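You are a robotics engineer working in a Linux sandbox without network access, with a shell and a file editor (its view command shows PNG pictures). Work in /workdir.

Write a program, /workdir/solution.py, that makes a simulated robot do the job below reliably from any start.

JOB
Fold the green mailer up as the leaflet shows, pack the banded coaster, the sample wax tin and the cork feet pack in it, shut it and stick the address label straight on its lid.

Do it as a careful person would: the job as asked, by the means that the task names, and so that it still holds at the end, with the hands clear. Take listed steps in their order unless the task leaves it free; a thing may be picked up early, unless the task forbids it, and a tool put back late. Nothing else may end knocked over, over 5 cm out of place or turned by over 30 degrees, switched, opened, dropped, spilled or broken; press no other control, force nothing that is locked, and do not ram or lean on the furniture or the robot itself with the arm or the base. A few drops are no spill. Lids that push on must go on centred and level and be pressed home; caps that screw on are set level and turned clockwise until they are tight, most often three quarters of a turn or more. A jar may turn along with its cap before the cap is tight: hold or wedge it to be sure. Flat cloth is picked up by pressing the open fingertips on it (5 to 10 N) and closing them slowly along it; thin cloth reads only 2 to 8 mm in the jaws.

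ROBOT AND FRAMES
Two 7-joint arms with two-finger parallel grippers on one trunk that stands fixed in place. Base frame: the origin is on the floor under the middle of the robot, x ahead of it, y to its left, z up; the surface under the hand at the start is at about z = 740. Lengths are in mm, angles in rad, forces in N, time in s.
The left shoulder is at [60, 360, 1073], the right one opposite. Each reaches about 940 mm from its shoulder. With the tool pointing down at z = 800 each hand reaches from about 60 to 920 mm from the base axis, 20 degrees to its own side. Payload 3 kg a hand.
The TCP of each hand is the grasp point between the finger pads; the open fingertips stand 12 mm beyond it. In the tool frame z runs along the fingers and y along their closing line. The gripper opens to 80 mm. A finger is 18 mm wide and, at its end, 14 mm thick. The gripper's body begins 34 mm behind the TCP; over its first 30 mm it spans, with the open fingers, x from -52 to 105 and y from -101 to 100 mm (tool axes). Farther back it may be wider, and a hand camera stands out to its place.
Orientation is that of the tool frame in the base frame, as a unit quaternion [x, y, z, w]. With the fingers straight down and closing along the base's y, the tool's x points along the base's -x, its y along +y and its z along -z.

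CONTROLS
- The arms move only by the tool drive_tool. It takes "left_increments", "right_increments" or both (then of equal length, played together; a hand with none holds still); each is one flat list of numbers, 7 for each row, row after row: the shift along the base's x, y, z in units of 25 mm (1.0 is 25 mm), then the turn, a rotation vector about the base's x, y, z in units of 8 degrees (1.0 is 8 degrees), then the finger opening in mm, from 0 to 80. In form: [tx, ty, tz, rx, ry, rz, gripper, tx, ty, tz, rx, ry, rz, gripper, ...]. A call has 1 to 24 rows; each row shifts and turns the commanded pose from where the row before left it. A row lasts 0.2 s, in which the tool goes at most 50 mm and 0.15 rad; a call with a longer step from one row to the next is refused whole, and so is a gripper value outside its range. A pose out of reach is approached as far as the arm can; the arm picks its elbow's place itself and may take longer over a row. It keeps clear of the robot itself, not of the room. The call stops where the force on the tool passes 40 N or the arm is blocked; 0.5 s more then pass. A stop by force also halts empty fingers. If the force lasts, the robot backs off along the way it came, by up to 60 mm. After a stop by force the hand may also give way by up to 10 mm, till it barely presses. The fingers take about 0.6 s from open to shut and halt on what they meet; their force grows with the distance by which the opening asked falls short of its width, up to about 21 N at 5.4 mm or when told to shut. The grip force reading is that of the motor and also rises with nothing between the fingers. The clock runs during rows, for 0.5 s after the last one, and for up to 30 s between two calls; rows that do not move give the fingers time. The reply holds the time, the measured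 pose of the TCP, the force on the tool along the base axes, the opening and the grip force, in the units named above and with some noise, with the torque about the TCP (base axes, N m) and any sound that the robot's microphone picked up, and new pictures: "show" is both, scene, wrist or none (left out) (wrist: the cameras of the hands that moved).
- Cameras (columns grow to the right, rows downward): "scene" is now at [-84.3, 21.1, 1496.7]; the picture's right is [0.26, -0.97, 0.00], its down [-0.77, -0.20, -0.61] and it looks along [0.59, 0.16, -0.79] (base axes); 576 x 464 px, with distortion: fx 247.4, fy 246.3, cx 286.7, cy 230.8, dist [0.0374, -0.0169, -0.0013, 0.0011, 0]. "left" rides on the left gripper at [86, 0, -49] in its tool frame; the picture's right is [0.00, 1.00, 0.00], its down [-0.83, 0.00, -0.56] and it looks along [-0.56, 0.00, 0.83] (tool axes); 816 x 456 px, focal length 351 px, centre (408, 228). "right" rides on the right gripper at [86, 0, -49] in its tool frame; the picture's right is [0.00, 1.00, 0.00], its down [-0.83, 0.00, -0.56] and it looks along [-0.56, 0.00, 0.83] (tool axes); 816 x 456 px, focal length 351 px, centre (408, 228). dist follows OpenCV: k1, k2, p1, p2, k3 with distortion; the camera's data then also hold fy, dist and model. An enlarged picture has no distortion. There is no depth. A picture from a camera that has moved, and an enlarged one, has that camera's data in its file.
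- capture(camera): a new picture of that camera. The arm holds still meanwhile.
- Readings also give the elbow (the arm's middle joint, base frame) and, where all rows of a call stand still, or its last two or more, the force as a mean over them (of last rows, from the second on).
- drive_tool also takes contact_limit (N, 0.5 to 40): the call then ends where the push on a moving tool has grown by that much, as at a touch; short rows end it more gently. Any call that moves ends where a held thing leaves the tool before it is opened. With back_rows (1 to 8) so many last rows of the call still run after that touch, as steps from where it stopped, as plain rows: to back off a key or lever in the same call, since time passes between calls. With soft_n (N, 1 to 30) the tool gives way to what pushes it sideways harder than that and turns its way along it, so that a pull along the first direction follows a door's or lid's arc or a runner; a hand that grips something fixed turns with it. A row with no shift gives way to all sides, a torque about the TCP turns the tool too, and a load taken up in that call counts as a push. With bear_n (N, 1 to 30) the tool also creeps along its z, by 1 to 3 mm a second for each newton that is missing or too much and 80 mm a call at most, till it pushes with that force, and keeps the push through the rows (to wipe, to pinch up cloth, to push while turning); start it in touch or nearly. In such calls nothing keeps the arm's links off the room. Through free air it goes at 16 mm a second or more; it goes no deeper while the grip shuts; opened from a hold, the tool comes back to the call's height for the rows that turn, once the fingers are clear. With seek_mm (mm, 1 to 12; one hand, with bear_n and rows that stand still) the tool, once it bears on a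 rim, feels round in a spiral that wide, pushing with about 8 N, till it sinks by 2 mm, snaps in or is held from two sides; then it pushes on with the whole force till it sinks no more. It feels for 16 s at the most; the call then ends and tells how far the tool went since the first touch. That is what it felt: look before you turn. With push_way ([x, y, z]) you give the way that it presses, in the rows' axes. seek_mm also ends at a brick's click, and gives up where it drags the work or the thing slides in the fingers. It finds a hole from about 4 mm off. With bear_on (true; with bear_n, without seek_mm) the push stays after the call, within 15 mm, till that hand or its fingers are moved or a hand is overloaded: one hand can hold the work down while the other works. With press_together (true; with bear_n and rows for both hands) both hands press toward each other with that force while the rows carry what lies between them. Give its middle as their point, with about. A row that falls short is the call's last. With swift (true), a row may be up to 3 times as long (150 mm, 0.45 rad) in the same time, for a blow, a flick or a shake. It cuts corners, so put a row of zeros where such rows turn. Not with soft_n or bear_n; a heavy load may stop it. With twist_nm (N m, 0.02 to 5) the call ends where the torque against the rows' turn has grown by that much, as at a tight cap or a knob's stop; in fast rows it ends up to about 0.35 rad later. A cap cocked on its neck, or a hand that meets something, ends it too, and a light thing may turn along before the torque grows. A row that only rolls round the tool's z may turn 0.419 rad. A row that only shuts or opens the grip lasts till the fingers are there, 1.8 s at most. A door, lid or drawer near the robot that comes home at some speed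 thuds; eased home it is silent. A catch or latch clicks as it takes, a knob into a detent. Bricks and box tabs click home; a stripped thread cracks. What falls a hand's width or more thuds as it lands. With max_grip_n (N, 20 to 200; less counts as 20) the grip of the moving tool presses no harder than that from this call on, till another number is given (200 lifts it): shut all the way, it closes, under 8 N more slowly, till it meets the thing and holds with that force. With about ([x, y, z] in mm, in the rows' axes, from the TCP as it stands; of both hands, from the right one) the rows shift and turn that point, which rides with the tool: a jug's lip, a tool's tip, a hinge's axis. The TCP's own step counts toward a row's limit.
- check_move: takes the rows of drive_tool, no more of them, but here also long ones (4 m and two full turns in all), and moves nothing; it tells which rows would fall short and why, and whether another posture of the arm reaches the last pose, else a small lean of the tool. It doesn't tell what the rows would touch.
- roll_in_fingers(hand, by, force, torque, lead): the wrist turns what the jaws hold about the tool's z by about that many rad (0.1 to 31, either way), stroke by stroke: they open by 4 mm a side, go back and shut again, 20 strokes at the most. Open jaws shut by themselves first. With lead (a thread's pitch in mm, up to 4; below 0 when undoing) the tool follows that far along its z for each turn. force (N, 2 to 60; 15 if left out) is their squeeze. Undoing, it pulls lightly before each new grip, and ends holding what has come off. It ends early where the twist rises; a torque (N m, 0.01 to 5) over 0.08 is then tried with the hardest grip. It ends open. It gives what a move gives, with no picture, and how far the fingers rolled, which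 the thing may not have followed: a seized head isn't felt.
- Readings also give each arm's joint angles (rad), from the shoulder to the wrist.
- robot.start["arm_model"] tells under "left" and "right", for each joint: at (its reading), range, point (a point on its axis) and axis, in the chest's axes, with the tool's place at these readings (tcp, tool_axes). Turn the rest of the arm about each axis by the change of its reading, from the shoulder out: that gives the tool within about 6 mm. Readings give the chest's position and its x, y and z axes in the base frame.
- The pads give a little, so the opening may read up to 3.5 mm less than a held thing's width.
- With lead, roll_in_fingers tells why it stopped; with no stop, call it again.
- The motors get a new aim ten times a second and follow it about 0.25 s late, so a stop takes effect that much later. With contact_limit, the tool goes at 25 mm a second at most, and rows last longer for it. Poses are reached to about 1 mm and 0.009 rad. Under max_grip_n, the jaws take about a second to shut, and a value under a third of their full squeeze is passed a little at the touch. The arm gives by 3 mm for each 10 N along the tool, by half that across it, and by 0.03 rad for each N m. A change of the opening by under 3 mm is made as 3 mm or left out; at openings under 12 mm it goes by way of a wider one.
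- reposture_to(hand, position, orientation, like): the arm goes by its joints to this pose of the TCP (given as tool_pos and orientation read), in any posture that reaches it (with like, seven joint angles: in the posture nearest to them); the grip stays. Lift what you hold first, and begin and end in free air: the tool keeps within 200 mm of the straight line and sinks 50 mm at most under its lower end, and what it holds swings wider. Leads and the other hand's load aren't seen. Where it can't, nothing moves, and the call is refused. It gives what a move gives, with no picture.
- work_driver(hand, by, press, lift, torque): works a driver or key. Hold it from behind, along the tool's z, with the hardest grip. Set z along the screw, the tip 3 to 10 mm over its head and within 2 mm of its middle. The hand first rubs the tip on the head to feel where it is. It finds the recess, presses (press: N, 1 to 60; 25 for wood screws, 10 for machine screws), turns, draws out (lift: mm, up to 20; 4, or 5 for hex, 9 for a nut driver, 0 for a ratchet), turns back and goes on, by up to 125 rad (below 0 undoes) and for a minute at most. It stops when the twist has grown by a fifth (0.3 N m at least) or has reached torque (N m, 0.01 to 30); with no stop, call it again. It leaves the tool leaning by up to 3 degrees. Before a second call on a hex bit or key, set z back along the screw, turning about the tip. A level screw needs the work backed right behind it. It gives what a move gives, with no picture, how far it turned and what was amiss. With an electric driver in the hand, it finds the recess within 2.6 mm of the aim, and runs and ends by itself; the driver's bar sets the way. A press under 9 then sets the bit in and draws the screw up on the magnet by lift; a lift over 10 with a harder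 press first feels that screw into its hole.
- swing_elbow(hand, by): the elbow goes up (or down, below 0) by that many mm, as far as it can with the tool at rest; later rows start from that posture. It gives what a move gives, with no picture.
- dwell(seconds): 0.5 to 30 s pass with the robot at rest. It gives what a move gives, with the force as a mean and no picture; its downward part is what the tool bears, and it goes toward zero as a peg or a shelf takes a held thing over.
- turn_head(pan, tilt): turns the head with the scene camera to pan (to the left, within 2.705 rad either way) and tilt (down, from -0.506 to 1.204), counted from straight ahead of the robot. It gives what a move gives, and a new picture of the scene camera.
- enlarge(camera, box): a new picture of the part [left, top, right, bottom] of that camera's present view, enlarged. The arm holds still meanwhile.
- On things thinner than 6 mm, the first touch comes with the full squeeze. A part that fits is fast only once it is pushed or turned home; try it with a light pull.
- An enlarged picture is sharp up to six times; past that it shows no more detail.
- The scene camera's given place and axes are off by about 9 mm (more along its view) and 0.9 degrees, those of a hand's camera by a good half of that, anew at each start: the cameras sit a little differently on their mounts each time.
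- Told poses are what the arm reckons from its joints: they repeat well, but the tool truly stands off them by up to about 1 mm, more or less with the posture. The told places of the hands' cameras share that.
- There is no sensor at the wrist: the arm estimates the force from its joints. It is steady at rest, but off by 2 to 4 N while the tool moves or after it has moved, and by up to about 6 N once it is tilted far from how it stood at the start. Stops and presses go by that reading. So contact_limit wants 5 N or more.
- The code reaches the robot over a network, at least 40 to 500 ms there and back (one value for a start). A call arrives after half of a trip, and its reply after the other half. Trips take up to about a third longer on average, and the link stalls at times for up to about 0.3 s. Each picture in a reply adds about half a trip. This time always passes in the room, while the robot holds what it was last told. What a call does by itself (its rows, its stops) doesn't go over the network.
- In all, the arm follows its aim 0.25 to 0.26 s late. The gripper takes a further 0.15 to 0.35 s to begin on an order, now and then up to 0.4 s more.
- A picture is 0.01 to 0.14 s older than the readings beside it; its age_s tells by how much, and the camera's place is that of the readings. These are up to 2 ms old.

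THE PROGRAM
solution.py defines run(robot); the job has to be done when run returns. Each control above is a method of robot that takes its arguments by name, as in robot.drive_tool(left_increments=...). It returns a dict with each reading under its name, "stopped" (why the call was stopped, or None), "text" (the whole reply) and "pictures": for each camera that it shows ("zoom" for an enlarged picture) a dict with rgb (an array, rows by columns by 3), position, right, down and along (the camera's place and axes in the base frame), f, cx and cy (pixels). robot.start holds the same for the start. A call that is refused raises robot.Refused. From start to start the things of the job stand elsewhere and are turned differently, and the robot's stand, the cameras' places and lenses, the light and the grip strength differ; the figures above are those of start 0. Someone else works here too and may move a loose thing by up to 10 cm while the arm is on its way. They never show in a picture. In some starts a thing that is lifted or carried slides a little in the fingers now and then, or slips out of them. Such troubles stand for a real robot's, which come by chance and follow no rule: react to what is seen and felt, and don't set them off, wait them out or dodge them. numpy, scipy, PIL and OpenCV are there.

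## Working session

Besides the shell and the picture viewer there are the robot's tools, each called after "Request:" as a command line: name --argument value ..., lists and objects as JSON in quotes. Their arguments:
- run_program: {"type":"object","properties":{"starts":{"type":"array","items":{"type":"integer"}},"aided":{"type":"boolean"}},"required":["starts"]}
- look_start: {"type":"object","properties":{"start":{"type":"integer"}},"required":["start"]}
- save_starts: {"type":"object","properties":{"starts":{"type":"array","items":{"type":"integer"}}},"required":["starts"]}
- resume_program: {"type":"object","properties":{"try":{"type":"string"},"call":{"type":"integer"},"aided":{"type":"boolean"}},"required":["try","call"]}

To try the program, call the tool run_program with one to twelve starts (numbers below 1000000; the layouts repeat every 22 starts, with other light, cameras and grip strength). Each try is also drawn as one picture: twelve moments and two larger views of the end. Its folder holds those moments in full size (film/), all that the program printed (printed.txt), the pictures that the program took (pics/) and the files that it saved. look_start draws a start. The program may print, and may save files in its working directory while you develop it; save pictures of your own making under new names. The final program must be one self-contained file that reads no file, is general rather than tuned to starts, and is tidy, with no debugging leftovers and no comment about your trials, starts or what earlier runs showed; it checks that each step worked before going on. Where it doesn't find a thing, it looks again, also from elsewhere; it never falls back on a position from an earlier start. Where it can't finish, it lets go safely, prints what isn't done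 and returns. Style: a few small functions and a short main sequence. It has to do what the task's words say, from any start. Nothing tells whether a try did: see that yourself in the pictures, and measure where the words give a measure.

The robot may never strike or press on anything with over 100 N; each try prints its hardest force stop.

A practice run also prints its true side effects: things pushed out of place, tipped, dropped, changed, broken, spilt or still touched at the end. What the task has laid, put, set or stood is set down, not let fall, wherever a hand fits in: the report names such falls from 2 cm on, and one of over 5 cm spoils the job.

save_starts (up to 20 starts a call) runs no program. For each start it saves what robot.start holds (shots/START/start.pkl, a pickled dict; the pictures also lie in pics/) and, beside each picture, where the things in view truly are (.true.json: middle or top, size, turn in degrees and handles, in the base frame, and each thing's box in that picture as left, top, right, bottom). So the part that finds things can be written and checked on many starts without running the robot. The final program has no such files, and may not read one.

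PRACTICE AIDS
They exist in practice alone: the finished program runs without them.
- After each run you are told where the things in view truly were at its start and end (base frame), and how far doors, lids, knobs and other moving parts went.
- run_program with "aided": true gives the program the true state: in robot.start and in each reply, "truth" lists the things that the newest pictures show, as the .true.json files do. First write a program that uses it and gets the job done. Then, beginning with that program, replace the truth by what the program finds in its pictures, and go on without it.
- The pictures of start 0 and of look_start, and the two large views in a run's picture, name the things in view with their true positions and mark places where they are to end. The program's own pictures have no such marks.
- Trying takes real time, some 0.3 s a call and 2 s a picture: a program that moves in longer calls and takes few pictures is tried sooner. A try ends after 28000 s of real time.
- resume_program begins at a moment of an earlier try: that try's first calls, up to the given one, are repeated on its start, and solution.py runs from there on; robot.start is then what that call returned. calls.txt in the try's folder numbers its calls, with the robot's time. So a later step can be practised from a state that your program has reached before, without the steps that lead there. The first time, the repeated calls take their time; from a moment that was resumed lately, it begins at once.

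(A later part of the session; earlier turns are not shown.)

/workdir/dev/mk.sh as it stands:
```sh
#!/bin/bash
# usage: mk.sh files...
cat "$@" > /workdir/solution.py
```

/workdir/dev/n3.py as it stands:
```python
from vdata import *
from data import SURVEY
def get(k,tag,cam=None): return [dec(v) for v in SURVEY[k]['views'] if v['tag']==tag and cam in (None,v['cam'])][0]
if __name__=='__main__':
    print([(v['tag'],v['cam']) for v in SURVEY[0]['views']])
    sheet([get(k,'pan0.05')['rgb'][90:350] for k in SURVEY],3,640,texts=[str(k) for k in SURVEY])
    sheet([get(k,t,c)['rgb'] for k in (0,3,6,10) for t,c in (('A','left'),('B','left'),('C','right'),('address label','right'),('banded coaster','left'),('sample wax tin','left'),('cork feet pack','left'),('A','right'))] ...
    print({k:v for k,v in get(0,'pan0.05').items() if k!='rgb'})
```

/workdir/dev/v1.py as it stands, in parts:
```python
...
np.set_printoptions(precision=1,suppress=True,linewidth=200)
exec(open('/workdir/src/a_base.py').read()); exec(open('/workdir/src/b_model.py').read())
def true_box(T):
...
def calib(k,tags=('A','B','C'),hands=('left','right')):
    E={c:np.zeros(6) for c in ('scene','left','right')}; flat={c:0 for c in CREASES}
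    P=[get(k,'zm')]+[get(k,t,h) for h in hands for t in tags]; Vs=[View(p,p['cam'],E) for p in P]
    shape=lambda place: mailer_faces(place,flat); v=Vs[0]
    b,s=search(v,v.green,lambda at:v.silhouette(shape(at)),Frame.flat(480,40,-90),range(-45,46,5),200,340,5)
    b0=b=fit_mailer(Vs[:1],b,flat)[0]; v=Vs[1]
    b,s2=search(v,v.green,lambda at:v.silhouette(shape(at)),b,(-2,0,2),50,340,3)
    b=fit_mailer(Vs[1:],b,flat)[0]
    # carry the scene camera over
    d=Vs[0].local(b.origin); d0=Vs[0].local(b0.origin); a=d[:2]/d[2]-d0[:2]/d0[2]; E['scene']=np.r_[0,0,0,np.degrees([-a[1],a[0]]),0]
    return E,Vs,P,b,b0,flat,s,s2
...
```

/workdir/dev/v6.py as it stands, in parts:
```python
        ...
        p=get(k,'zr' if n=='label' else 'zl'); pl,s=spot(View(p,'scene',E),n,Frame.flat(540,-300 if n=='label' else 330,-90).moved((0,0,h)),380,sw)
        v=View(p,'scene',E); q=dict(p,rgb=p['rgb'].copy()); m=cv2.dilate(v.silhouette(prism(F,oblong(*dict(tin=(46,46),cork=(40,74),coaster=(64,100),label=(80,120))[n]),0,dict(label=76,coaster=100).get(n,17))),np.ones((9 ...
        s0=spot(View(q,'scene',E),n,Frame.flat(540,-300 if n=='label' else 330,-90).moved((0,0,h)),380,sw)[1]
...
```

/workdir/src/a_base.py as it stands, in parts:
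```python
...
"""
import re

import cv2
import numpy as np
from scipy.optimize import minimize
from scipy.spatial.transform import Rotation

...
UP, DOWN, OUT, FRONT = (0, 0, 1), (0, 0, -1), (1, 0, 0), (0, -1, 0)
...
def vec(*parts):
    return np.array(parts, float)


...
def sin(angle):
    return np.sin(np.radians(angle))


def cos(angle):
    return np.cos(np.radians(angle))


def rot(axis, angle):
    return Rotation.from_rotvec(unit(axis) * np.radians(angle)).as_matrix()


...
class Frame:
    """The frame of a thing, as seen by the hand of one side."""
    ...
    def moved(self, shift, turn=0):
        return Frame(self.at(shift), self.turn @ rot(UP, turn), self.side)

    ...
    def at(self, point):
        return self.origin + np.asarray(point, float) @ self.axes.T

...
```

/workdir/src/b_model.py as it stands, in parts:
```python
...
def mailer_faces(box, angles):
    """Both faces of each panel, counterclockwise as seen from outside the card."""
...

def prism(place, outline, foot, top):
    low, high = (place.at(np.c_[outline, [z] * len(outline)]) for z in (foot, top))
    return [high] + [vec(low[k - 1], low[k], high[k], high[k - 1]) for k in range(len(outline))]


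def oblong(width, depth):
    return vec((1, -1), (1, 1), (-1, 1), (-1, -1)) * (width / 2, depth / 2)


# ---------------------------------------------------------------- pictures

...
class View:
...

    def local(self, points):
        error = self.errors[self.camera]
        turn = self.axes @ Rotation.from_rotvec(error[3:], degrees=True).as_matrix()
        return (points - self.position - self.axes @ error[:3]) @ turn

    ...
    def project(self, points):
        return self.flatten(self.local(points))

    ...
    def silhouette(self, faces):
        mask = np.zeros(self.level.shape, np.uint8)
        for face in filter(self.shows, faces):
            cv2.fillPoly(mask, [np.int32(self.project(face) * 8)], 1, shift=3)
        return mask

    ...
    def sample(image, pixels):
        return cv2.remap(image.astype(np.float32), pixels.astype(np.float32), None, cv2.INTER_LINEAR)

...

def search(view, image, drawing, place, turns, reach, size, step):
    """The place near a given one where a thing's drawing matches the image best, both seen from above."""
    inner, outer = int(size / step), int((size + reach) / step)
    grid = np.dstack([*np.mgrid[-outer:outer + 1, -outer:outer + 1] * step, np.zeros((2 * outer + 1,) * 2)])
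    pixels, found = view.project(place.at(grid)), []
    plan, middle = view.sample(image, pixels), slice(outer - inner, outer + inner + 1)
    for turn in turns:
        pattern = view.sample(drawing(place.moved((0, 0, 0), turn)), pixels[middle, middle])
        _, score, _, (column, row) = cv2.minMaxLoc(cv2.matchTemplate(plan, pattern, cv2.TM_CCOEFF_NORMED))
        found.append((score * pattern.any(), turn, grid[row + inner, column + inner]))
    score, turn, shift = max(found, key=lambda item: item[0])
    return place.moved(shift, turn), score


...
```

View /workdir/pics/sheet.png

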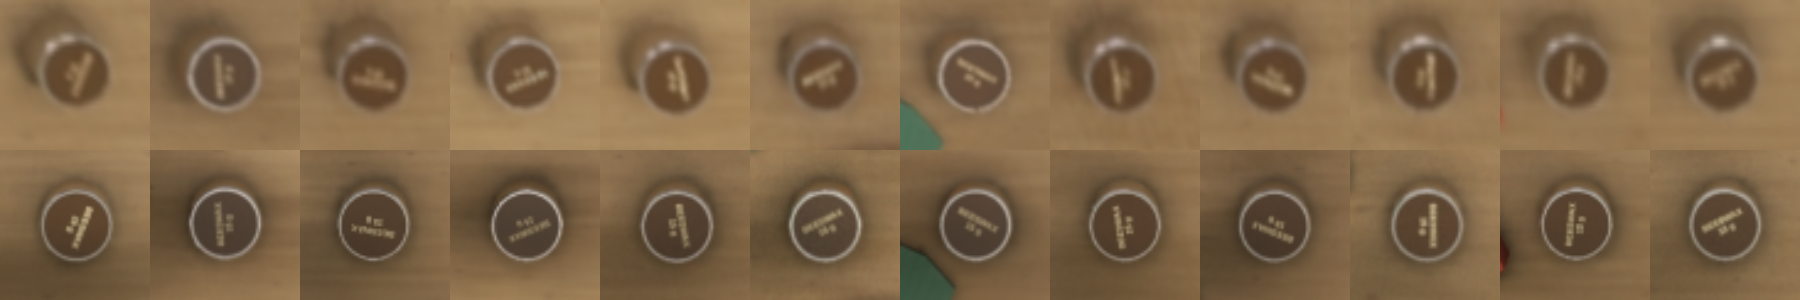

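```bash
cd /workdir; python3 - <<'E'
s=open('src/b_model.py').read()
a=s.index("def search(")
s=s[:a]+'''def search(view, image, layers, place, turns, reach, size, step, blur):
    """The place near a given one where a thing's drawing matches the image best, both cast on its plane.

    The drawing is made of layers: (shade, faces in the thing's frame).
    """
    def contrast(picture):
        return picture - cv2.GaussianBlur(picture, (0, 0), blur / step)

    inner, outer = int(size / step), int((size + reach) / step)
    grid = np.dstack([*np.mgrid[-outer:outer + 1, -outer:outer + 1] * step, np.zeros((2 * outer + 1,) * 2)])
    plan, eye = contrast(view.sample(image, view.project(place.at(grid)))), place.local(view.position)
    plan[::2] += 0.02
    found = []
    for turn in turns:
        drawing = np.zeros((6 * inner + 3,) * 2, np.float32)
        for shade, faces in layers:
            for face in faces:
                rays = face @ rot(UP, turn).T - eye
                cast = eye - rays * eye[2] / np.minimum(rays[:, 2:], -20)
                cv2.fillPoly(drawing, [np.int32(np.round(3 * (cast[:, 1::-1] / step + inner) + 1))], shade)
        pattern = contrast(cv2.resize(drawing, (2 * inner + 1,) * 2, interpolation=cv2.INTER_AREA))
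        _, score, _, (column, row) = cv2.minMaxLoc(cv2.matchTemplate(plan, pattern, cv2.TM_CCOEFF_NORMED))
        found.append((score, turn, grid[row + inner, column + inner]))
    score, turn, shift = max(found, key=lambda item: item[0])
    return place.moved(shift, turn), score


def spot(view, name, place, reach, swing):
    """Where a loose thing is in a picture, and how well it matches (up to 1)."""
    look = LOOKS[name]
    for step, notch in ((1.5, 9), (1.5, 5), (1.5, 3), (1, 1.5), (0.7, 0.5)):
        turns = notch * np.arange(-(swing // notch), swing // notch + 1)
        place, score = search(view, getattr(view, look.image), look.layers, place, turns, reach, look.size, step, look.blur)
        reach, swing = max(8 * step, min(45, reach / 3)), min(swing, 2.5 * notch)
    return place, score


'''
a=s.index("def prism("); b=s.index("# ---------------------------------------------------------------- pictures")
s=s[:a]+'''def block(width, depth, half_height, lift=0):
    corners = vec((1, -1, 0), (1, 1, 0), (-1, 1, 0), (-1, -1, 0)) * (width / 2, depth / 2, 0) + (0, 0, lift)
    low, high = corners - (0, 0, half_height), corners + (0, 0, half_height)
    return [high] + [vec(low[k - 1], low[k], high[k], high[k - 1]) for k in range(4)]


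def disc(radius):
    return [radius * vec(*[(cos(angle), sin(angle), 0) for angle in range(0, 360, 15)])]


Look = namedtuple('Look', 'image layers height size blur swing least')
LOOKS = {
    'coaster': Look('dark', [(1, block(60, 80, 8)), (0, block(12, 95, 41.5, 49.5))], 8, 62, 15, 45, 0.6),
    'tin': Look('gleam', [(0.6, disc(22.3)), (-0.5, disc(19.5))], 16, 30, 4.5, 0, 0.45),
    'cork': Look('red', [(1, block(36, 70, 8))], 8, 50, 20, 90, 0.6),
    'label': Look('white', [(1, block(76, 114, 0))], 75, 78, 20, 45, 0.7)}


'''+s[b:]
open('src/b_model.py','w').write(s)
s=open('src/a_base.py').read()
s=s.replace("import re\n","import re\nfrom collections import namedtuple\n").replace("from scipy.optimize import minimize\n","")
open('src/a_base.py','w').write(s)
s=open('dev/v1.py').read()
s=s.replace("lambda at:v.silhouette(shape(at)),","[(1,mailer_faces(Frame(np.zeros(3),np.eye(3)),flat))],").replace("200,340,5)","200,340,5,60)").replace("50,340,3)","50,340,3,60)")
open('dev/v1.py','w').write(s)
s=open('dev/v6.py').read()
s=s.replace("prism(F,oblong(*dict(tin=(46,46),cork=(40,74),coaster=(64,100),label=(80,120))[n]),0,dict(label=76,coaster=100).get(n,17))","[F.at(f) for f in block(*dict(tin=(46,46),cork=(40,74),coaster=(64,100),label=(80,120))[n],*[dict(label=38,coaster=50).get(n,9)]*2)]")
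open('dev/v6.py','w').write(s)
E
cd dev; python3 v1.py 99 | cut -c1-70; python3 v6.py
```

```text
0 0.89 0.75 [ 5.  20.8 -0.4] [-2.8  2.1 -0.1] [-0.5  0.6  0.2] [274, 2
1 0.84 0.70 [-15.1  -7.9  -0.1] [-0.9 -1.5  0.3] [-0.5 -1.1 -0. ] [275
2 0.85 0.68 [-15.7  11.6  -0.1] [ 3.1 -2.8  0.6] [-0.1 -0.4 -0.1] [274
3 0.82 0.76 [-5.5  5.1 -1. ] [-0.2  1.4 -0. ] [-0.5  0.1  0.1] [268, 2
4 0.89 0.78 [17.2 13.  -0.5] [ 2.5 -0.4 -0.3] [-0.3  0.6 -0.3] [282, 2
5 0.72 0.76 [-10.5   0.4   0.4] [-0.7  1.6 -0.9] [ 0.1 -0.2 -0.2] [276
6 0.79 0.65 [ -5.4 -18.   -0.7] [ 0.4 -4.1 -0.5] [-0.3 -0.6 -0.2] [278
7 0.83 0.60 [ 8.2 -3.1  0.3] [-0.4  1.7 -0.5] [-0.1 -0.3 -0.3] [266, 1
8 0.90 0.77 [ 0.9  7.9 -0.7] [-3.3  2.5 -0.4] [ 0.8  0.2 -0.1] [276, 2
9 0.82 0.67 [ 14.6 -13.5   0.5] [-3.7  2.  -0.6] [-0.6  0.4 -0.1] [243
10 0.81 0.77 [-14.3  -7.3   0.4] [-1.8 -4.1 -0. ] [-0.   0.4  0.1] [27
11 0.90 0.52 [29.5 -6.7 -0.9] [-1.5  0.9 -0.5] [ 0.  -0.8 -0.3] [245, 
 0  0.5  4.5 -1.0 0.80(0.55)/ 1.2  3.0 -1.0 0.78 | -1.5  0.5  0.0 0.57(0.25)/ 0.1  1.1  0.0 0.76 | -0.1  0.8  0.5 0.75(0.01)/ 0.6  2.3 -0.5 0.77 | -0.8  2.9  0.5 0.92(0.58)/-2.3  2.6  0.0 0.90 2.9
 1  1.0 -1.4  0.0 0.68(0.34)/-0.8  2.3  1.5 0.87 |  0.2  0.5  0.0 0.70(0.31)/ 1.2 -0.1  0.0 0.78 | -0.8 -0.1  2.0 0.73(0.01)/ 0.0 -0.1  0.5 0.77 | -1.4 -0.7  0.0 0.88(0.59)/-0.7 -0.2 -0.5 0.87 3.0
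 2 451.5 -148.0 25.0 0.46(0.46)/229.2 -158.0 -14.5 0.01 | -0.3  1.7  0.0 0.58(0.23)/ 1.0 -0.1  0.0 0.76 | -1.6 -1.4  0.0 0.75(0.01)/-0.8 -0.1  0.0 0.82 | -0.6  0.4  0.5 0.92(0.59)/-1.4 -0.1  0.0 0.89 3.1
 3  0.8 -1.2  1.5 0.56(0.48)/-0.4  1.2 -2.0 0.76 |  0.4  0.9  0.0 0.67(0.27)/-1.1  1.2  0.0 0.77 |  0.5  1.2 -2.5 0.73(0.26)/ 0.5  1.7 -0.5 0.80 | -1.3  0.8 -0.5 0.86(0.59)/-1.3 -0.2  0.0 0.87 3.0
 4  2.7  8.9 -2.0 0.75(0.32)/-1.1  1.3  1.5 0.82 |  3.6  0.3  0.0 0.57(0.26)/ 1.2  0.8  0.0 0.81 |  0.0 -2.8  0.5 0.75(0.01)/ 0.3 -1.5  0.0 0.79 | -0.1 -1.0 -1.0 0.90(0.59)/-1.6  1.5 -0.5 0.86 3.0
 5  2.2 -0.2  1.0 0.61(0.36)/-0.4 -0.8  0.0 0.86 | -0.5 -2.0  0.0 0.56(0.27)/ 0.3 -0.5  0.0 0.78 |  2.5 -0.8  1.0 0.73(0.12)/ 1.0 -0.1 -0.5 0.75 | -0.1  0.2  0.5 0.89(0.60)/-1.6  0.7  0.0 0.91 3.0
 6  1.8 -1.0 -2.0 0.69(0.27)/-1.7  2.4  2.5 0.84 |  0.0 -1.1  0.0 0.75(0.28)/ 0.6  0.3  0.0 0.79 |  0.4 -1.4  1.0 0.78(0.01)/ 1.6 -0.4 -0.5 0.77 | -0.0 -0.2 -1.0 0.88(0.59)/-0.0  0.3 -0.5 0.85 3.0
 7  1.9  0.0  0.0 0.61(0.32)/-0.9 -0.1  0.5 0.90 | -1.7  1.8  0.0 0.58(0.28)/-0.0 -0.0  0.0 0.78 | -1.6 -3.1  1.5 0.75(0.01)/ 0.3 -1.3  0.5 0.81 | -0.9 -0.6  0.0 0.92(0.60)/ 0.1  1.4 -0.5 0.87 3.1
 8  2.0  0.1  0.0 0.62(0.49)/37.1 -1.1  0.5 0.56 | -0.6  2.2  0.0 0.54(0.27)/-0.1  1.0  0.0 0.78 | -2.7  2.3 -1.5 0.74(0.17)/-1.9  0.9  0.0 0.79 | -0.2 -0.1  0.5 0.92(0.59)/-0.2  1.6  0.0 0.90 2.6
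 9  1.6  0.7  0.0 0.62(0.31)/36.7  0.1  4.0 0.59 |  1.0 -0.2  0.0 0.54(0.28)/ 0.0  1.3  0.0 0.76 | -1.5  1.1  1.0 0.76(0.03)/-0.6 -0.9 -0.5 0.76 | -0.6  0.7  0.5 0.84(0.59)/-0.6  1.2  0.0 0.86 3.3
10  2.2 -0.8 -3.5 0.66(0.46)/ 0.1  3.3  2.0 0.86 |  0.0 -0.5  0.0 0.57(0.26)/ 0.8 -1.1  0.0 0.77 |  0.7  0.6  0.0 0.78(0.37)/ 0.2  0.6  0.0 0.80 | -0.3  1.4 -0.5 0.93(0.60)/-0.3  0.4  0.0 0.90 3.0
11  1.0 -1.7  2.0 0.78(0.50)/-0.5  0.3  2.0 0.85 | -1.2 -1.6  0.0 0.55(0.27)/ 0.3 -0.4  0.0 0.77 | -1.3 -2.8  2.0 0.73(0.11)/-1.4 -0.3 -0.5 0.77 |  1.3 -1.4 -0.5 0.91(0.58)/ 0.3 -0.9  0.0 0.88 3.0
```

```bash
cd /workdir; python3 - <<'E'
s=open('src/b_model.py').read()
a=s.index("def spot(")
s=s[:a]+'''def spot(view, name, place, reach, swing):
    """Where a loose thing is in a picture, and how well it matches (up to 1)."""
    look = LOOKS[name]

    def match(guess, reach, step, notch):
        turns = notch * np.arange(-(swing // notch), swing // notch + 1)
        return search(view, getattr(view, look.image), look.layers, guess, turns, reach, look.size, step, look.blur)

    tall = look.layers[-1][1][0][0, 2]
    count = int(reach * tall / np.linalg.norm(view.position - place.origin) / 10) + 1
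    tiles = (np.arange(count) * 2 + 1) * reach / count - reach
    place, score = max((match(place.moved((u, v, 0)), reach / count + 3, 1.5, 9) for u in tiles for v in tiles),
                       key=lambda item: item[1])
    for step, notch in ((1.5, 4), (1, 1.5), (0.7, 0.5)):
        swing = min(swing, 4 * notch)
        place, score = match(place, 10 * step, step, notch)
    return place, score


'''
s=s.replace("    plan[::2] += 0.02\n","    plan[::2] += 0.02  # a faint grain keeps blank parts from matching by chance\n")
s=s.replace("""    def local(self, points):
        error""","""    def spill(self, faces):
        \"\"\"How much green card (mm2) shows outside the faces.\"\"\"
        scale, mask = self.focus / self.local(faces[0][0])[2], self.silhouette(faces)
        green = cv2.morphologyEx(np.uint8(self.green), cv2.MORPH_OPEN, np.ones((3, 3)))
        pieces = cv2.connectedComponents(green)[1]
        outside = cv2.dilate(mask, np.ones((2 * int(4 * scale) + 1,) * 2)) == 0
        return (np.isin(pieces, pieces[mask & green > 0]) & outside).sum() / scale ** 2

    def local(self, points):
        error""")
s=s.replace("8, 62, 15, 45, 0.6)","8, 62, 15, 45, 0.55)").replace("4.5, 0, 0.45)","4.5, 0, 0.42)").replace("20, 90, 0.6)","20, 90, 0.55)")
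open('src/b_model.py','w').write(s)
E
cd dev; python3 v6.py | cut -c1-46,175-
```

```text
 0  1.1  3.5 -1.0 0.80(0.55)/ 0.8  2.7 -1.0 0.2.3  2.6  0.0 0.90 3.2
 1  1.0 -1.8  0.0 0.68(0.33)/-1.0  2.2  1.5 0.1.3 -0.7  0.0 0.87 3.3
 2  1.8  0.8 -1.0 0.56(0.46)/-0.0  2.0 -1.0 0.1.4 -0.1  0.0 0.89 3.5
 3  0.6 -1.2  1.5 0.56(0.48)/-0.2  0.5 -1.5 0.1.3 -0.2  0.0 0.87 3.3
 4  2.3 11.4 -2.5 0.75(0.31)/ 0.2  0.6 -0.5 0.1.8  1.6  0.0 0.85 3.1
 5  2.0 -0.2  0.5 0.60(0.37)/-0.2 -1.1 -0.5 0.1.5  0.8  0.0 0.91 3.1
 6  1.4 -1.3 -1.0 0.69(0.29)/-1.4  2.4  2.5 0.0.0  1.0  0.0 0.84 3.1
 7  1.8  0.0  0.0 0.61(0.39)/-1.1 -0.3  0.0 0.0.2  1.4  0.0 0.87 3.3
 8  1.0 -0.3  2.0 0.62(0.49)/37.4 -0.9  1.5 0.0.2  1.2  0.0 0.91 3.2
 9  1.5  0.4  1.0 0.62(0.34)/ 0.2 -0.1 -1.5 0.0.6  0.5  0.0 0.86 3.2
10  2.3 -1.8 -2.5 0.65(0.46)/ 0.4  3.0  2.0 0.0.3  0.4  0.0 0.90 3.0
11  0.7 -1.0  2.5 0.78(0.53)/-1.1  0.4  2.0 0.0.3 -0.9  0.0 0.88 2.8
```

```bash
cd /workdir; ls; cat mk.sh; wc -l src/*; cat src/a_base.py
```

```text
dev
log.sh
mk.sh
mock.sh
pics
runs
shots
solution.py
src
start0
#!/bin/bash
# usage: mk.sh eyes-file [extra files]   (dev build)
cd /workdir/src; e=$1; shift; cat a_base.py $e c_steps.py hook.py "$@" > /workdir/solution.py
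  319 src/a_base.py
  239 src/b_model.py
  548 src/c_steps.py
   94 src/hook.py
    3 src/t.py
   15 src/truth_eyes.py
    3 src/w.py
 1221 total
"""Fold the green mailer, pack it, shut it and stick the label on.

Lengths are in mm and angles in degrees. The mailer's frame has its origin under the middle of
the base, u to the robot's right, v toward the lid and z up. Most steps are written for the
right hand and are mirrored in u for the left one. A pose is (TCP, tool axes, finger opening).
"""
import re
from collections import namedtuple

import cv2
import numpy as np
from scipy.spatial.transform import Rotation

LEFT, RIGHT = -1, 1
HAND = {LEFT: 'left', RIGHT: 'right'}
TABLE = 740.0
CLEAR = 1080.0
UP, DOWN, OUT, FRONT = (0, 0, 1), (0, 0, -1), (1, 0, 0), (0, -1, 0)
STILL = [(None, None, None)]


class Snag(Exception):
    """A step did not go as it should."""


# ---------------------------------------------------------------- geometry

def vec(*parts):
    return np.array(parts, float)


def unit(v):
    return np.asarray(v, float) / np.linalg.norm(v)


def sin(angle):
    return np.sin(np.radians(angle))


def cos(angle):
    return np.cos(np.radians(angle))


def rot(axis, angle):
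    return Rotation.from_rotvec(unit(axis) * np.radians(angle)).as_matrix()


def axes(z, x):
    """Tool axes with the fingers along z and the camera on the side of x."""
    z = unit(z)
    x = unit(x - z * np.dot(x, z))
    return np.column_stack([x, np.cross(z, x), z])


def along(dip):
    """The direction toward the lid that dips by this angle."""
    return vec(0, cos(dip), -sin(dip))


def lean(angle):
    """The direction of a tool that leans outward from the vertical."""
    return vec(-sin(angle), 0, -cos(angle))


def fingers(opening):
    return None, None, opening


def raised(pose, height, opening=None):
    return pose[0] + vec(0, 0, height), pose[1], pose[2] if opening is None else opening


def between(start, end, step, turn):
    """Poses after start up to end, at most a step and a turn (rad) apart."""
    shift = end[0] - start[0]
    spin = Rotation.from_matrix(end[1] @ start[1].T).as_rotvec()
    count = max(1, int(np.ceil(max(np.linalg.norm(shift) / step, np.linalg.norm(spin) / turn))))
    return [(start[0] + shift * k / count, Rotation.from_rotvec(spin * k / count).as_matrix() @ start[1])
            for k in range(1, count + 1)]


class Frame:
    """The frame of a thing, as seen by the hand of one side."""

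    def __init__(self, origin, turn, side=RIGHT):
        self.origin, self.turn, self.side = origin, turn, side
        self.axes = turn @ np.diag([side, 1, 1])
        self.yaw = np.degrees(np.arctan2(turn[1, 0], turn[0, 0]))

    @staticmethod
    def flat(x, y, yaw):
        return Frame(vec(x, y, TABLE), rot(UP, yaw))

    def moved(self, shift, turn=0):
        return Frame(self.at(shift), self.turn @ rot(UP, turn), self.side)

    def on(self, side):
        return Frame(self.origin, self.turn, side)

    def tipped(self, angle, pivot):
        """With this side raised, turned about the line u = pivot on the table."""
        spin, point = rot(-self.side * self.turn[:, 1], angle), self.at((pivot, 0, 0))
        return Frame(point + spin @ (self.origin - point), spin @ self.turn, self.side)

    def at(self, point):
        return self.origin + np.asarray(point, float) @ self.axes.T

    def local(self, point):
        return (point - self.origin) @ self.axes

    def pose(self, point, z, x, opening=None):
        return self.at(point), axes(self.axes @ z, self.axes @ x), opening

    def tip(self, point, z, x, opening=None):
        """The pose that puts the middle between the fingertips at the point."""
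        return self.pose(point - 12 * unit(z), z, x, opening)


# ---------------------------------------------------------------- the robot

class Arm:
    """Kinematics of one arm, to choose the posture in which a step begins."""

    def __init__(self, start, side):
        model, chest = start['arm_model'][HAND[side]], vec(*start['chest position'])
        turn = np.array(start['chest axes']).T
        self.side, self.zero = side, vec(*model['at'])
        self.points = np.array(model['point']) @ turn.T + chest
        self.axes = np.array([unit(turn @ axis) for axis in model['axis']])
        self.low, self.high = (np.array(model['range']) + (0.08, -0.08)).T
        self.tcp = turn @ model['tcp'] + chest
        self.tool = Rotation.from_matrix(turn @ np.array(model['tool_axes']).T).as_matrix()

    def forward(self, joints):
        turn, shift, points, directions = np.eye(3), np.zeros(3), [], []
        spins = Rotation.from_rotvec(self.axes * (joints - self.zero)[:, None]).as_matrix()
        for point, axis, spin in zip(self.points, self.axes, spins):
            points.append(turn @ point + shift)
            directions.append(turn @ axis)
            shift, turn = shift + turn @ (point - spin @ point), turn @ spin
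        return np.array(points), np.array(directions), turn @ self.tcp + shift, turn @ self.tool

    @staticmethod
    def rates(points, directions, tcp):
        return np.vstack([np.cross(directions, tcp - points).T / 300, directions.T])

    def swivel(self, points):
        """How far the elbow is swung outward, and the axis of that swing."""
        axis, elbow = unit(points[5] - points[1]), points[3] - points[1]
        out = unit(np.cross(axis, UP))
        return np.degrees(np.arctan2(self.side * elbow @ out, elbow @ np.cross(out, axis))), axis

    def solve(self, pose, joints, swivel=None, rounds=60):
        """Joints near the given ones for the pose, and by how much they miss it."""
        for _ in range(rounds):
            points, directions, tcp, tool = self.forward(joints)
            error = np.r_[(pose[0] - tcp) / 300, Rotation.from_matrix(pose[1] @ tool.T).as_rotvec()]
            rates = self.rates(points, directions, tcp)
            if swivel is not None:
                now, axis = self.swivel(points)
                error = np.r_[error, 0.1 * np.radians(swivel - now)]
                rates = np.vstack([rates, 0.1 * self.side * np.r_[directions[:3] @ axis, 0, 0, 0, 0]])
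            step = rates.T @ np.linalg.solve(rates @ rates.T + 1e-4 * np.eye(len(error)), error)
            joints = np.clip(joints + step / max(1, abs(step).max() / 0.3), self.low, self.high)
            if abs(step).max() < 1e-3:
                break
        return joints, 300 * np.linalg.norm(error)

    def strain(self, joints, poses):
        """How near the arm comes to its limits on the way through the poses."""
        worst = 0
        for pose in poses[:1] + [p for a, b in zip(poses, poses[1:]) for p in between(a, b, 60, 0.3)]:
            joints, miss = self.solve(pose, joints, rounds=8)
            margin = min((joints - self.low).min(), (self.high - joints).min())
            points, directions, tcp, _ = self.forward(joints)
            swing = abs(self.swivel(points)[0] - 56)
            ease = np.linalg.svd(self.rates(points, directions, tcp), compute_uv=False)[-1]
            worst = max(worst, miss + 80 * max(0, 0.17 - margin) + 40 * max(0, 0.27 - ease)
                        + 0.05 * swing + 0.2 * max(0, swing - 28))
        return worst

    def postures(self, poses, now):
        """(cost, joints) for the first pose, best first."""
        found = []
        for roll in (-2.4, 0.6):
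            joints = vec(-0.9, 0.9, 1.7, 2.2, -0.95, 1.3, roll)
            for swivel in (50, 35, 20, 65, 80, 95):
                joints, miss = self.solve(poses[0], joints, swivel)
                twin = joints * (1, -1, 1, 1, 1, 1, 1) - np.pi * np.sign(joints) * (1, 0, 1, 0, 0, 0, 0)
                for option in (joints, twin):
                    if miss < 3 and (self.low <= option).all() and (option <= self.high).all() \
                            and (option[1] > 0 or now[1] < -0.3):
                        found.append((self.strain(option, poses) + abs(option - now)[:3].max(), option))
        return sorted(found, key=lambda item: item[0])


class Rig:
    """The two arms, driven through poses in the base frame."""

    def __init__(self, robot):
        self.robot, self.state = robot, robot.start
        self.arms = {side: Arm(robot.start, side) for side in HAND}
        self.aim = {side: self.pose(side) for side in HAND}
        self.opening = {side: min(80.0, self.width(side)) for side in HAND}
        self.holding = {side: False for side in HAND}
        self.clicks = 0

    def pose(self, side):
        return (vec(*self.state[HAND[side] + '_tool_pos']),
                Rotation.from_quat(self.state[HAND[side] + '_orientation']).as_matrix())

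    def width(self, side):
        return self.state[HAND[side] + '_grip_width']

    def force(self, side):
        return np.linalg.norm(self.state[HAND[side] + '_contact_force'])

    def joints(self, side):
        return vec(*self.state[HAND[side] + '_joint angles'])

    def postures(self, side, poses):
        return self.arms[side].postures(poses, self.joints(side))

    def cost(self, side, poses):
        found = self.postures(side, poses)
        return found[0][0] if found else np.inf

    def plan(self, side, way, step, turn):
        """The way cut into poses that are one row apart."""
        poses = [(*self.aim[side], self.opening[side])]
        for pose in way:
            goal = [old if new is None else new for old, new in zip(poses[-1], pose)]
            poses += [(*part, goal[2]) for part in between(poses[-1], goal, step, turn)]
        return poses[1:]

    def rows(self, side, poses):
        rows = []
        for position, tool, opening in poses:
            spin = Rotation.from_matrix(tool @ self.aim[side][1].T).as_rotvec(degrees=True)
            rows += [*(position - self.aim[side][0]) / 25, *spin / 8, opening]
            self.aim[side], self.opening[side] = (position, tool), opening
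            self.holding[side] &= opening == 0
        return [float(number) for number in rows]

    def together(self, ways, step=45, turn=0.14, **options):
        """Drive each hand through its poses; None in a pose leaves that part as it is."""
        plans = {side: self.plan(side, way, step, turn) for side, way in ways.items()}
        count = max(map(len, plans.values()))
        plans = {side: poses + poses[-1:] * (count - len(poses)) for side, poses in plans.items()}
        for first in range(0, count, 24):
            rows = {HAND[side] + '_increments': self.rows(side, plans[side][first:first + 24]) for side in plans}
            self.state = self.robot.drive_tool(**rows, **options)
            self.clicks += str(self.state.get('heard')).count('click')
            if self.state['stopped']:
                self.aim.update({side: self.pose(side) for side in plans})
                freed = re.search(r'row (\d+) \((\w+) hand\): the held thing left', self.state['stopped'])
                if not freed or self.holding[LEFT if freed[2] == 'left' else RIGHT]:
                    raise Snag('a move was stopped: %s' % self.state['stopped'])
                rest = {side: poses[first + int(freed[1]) - 1:] for side, poses in plans.items()}
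                return self.together(rest, step, turn, **options)
        for side in plans:
            miss = np.linalg.norm(self.pose(side)[0] - self.aim[side][0])
            if miss > 16 or (miss > 3 and self.force(side) < 6):
                self.aim[side] = self.pose(side)

    def go(self, side, way, step=45, **options):
        self.together({side: way}, step, **options)

    def press(self, side, force, way=STILL * 8, step=45, **options):
        """Drive on while the hand bears down with this force."""
        self.go(side, way, step, bear_n=force, push_way=list(DOWN), **options)

    def wait(self, seconds):
        self.state = self.robot.dwell(seconds=seconds)

    def rise(self, side, height=CLEAR):
        position, tool = self.pose(side)
        if position[2] < height - 5:
            self.aim[side] = position, tool
            self.go(side, [(vec(*position[:2], height), None, None)])

    def reposture(self, side, poses):
        """Go by the joints to the first pose, in the posture that best suits the rest."""
        position, tool = poses[0][:2]
        for _, joints in self.postures(side, poses)[:5]:
            try:
                self.state = self.robot.reposture_to(
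                    hand=HAND[side], position=position.tolist(), like=joints.tolist(),
                    orientation=Rotation.from_matrix(tool).as_quat().tolist())
            except self.robot.Refused:
                continue
            self.aim[side] = position, tool
            return True
        return False

    def fly(self, side, poses):
        """The same; where the robot finds no way, roll the wrist and go straight there first."""
        if self.reposture(side, poses):
            return
        if not self.postures(side, poses):
            raise Snag('the %s arm cannot reach its place' % HAND[side])
        arm, joints = self.arms[side], self.joints(side)
        roll = (self.postures(side, poses)[0][1] - joints) * (0, 0, 0, 0, 0, 0, 1)
        self.go(side, [(None, arm.forward(joints + share * roll)[3], None) for share in (0.5, 1)]
                + [(*poses[0][:2], None)], 30)
        self.reposture(side, poses)

    def enter(self, side, poses, height=CLEAR):
        """Come down from above to the first pose, ready for the rest."""
        self.rise(side, height)
        self.fly(side, [raised(poses[0], max(0, height - poses[0][0][2]))] + poses)
        self.go(side, poses[:1])

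    def park(self, side):
        """Out of the scene camera's view and of the other arm's way."""
        self.rise(side)
        self.fly(side, [(vec(330, -560 * side, 1120), axes(DOWN, vec(-1, -0.3 * side, 0)))])
```

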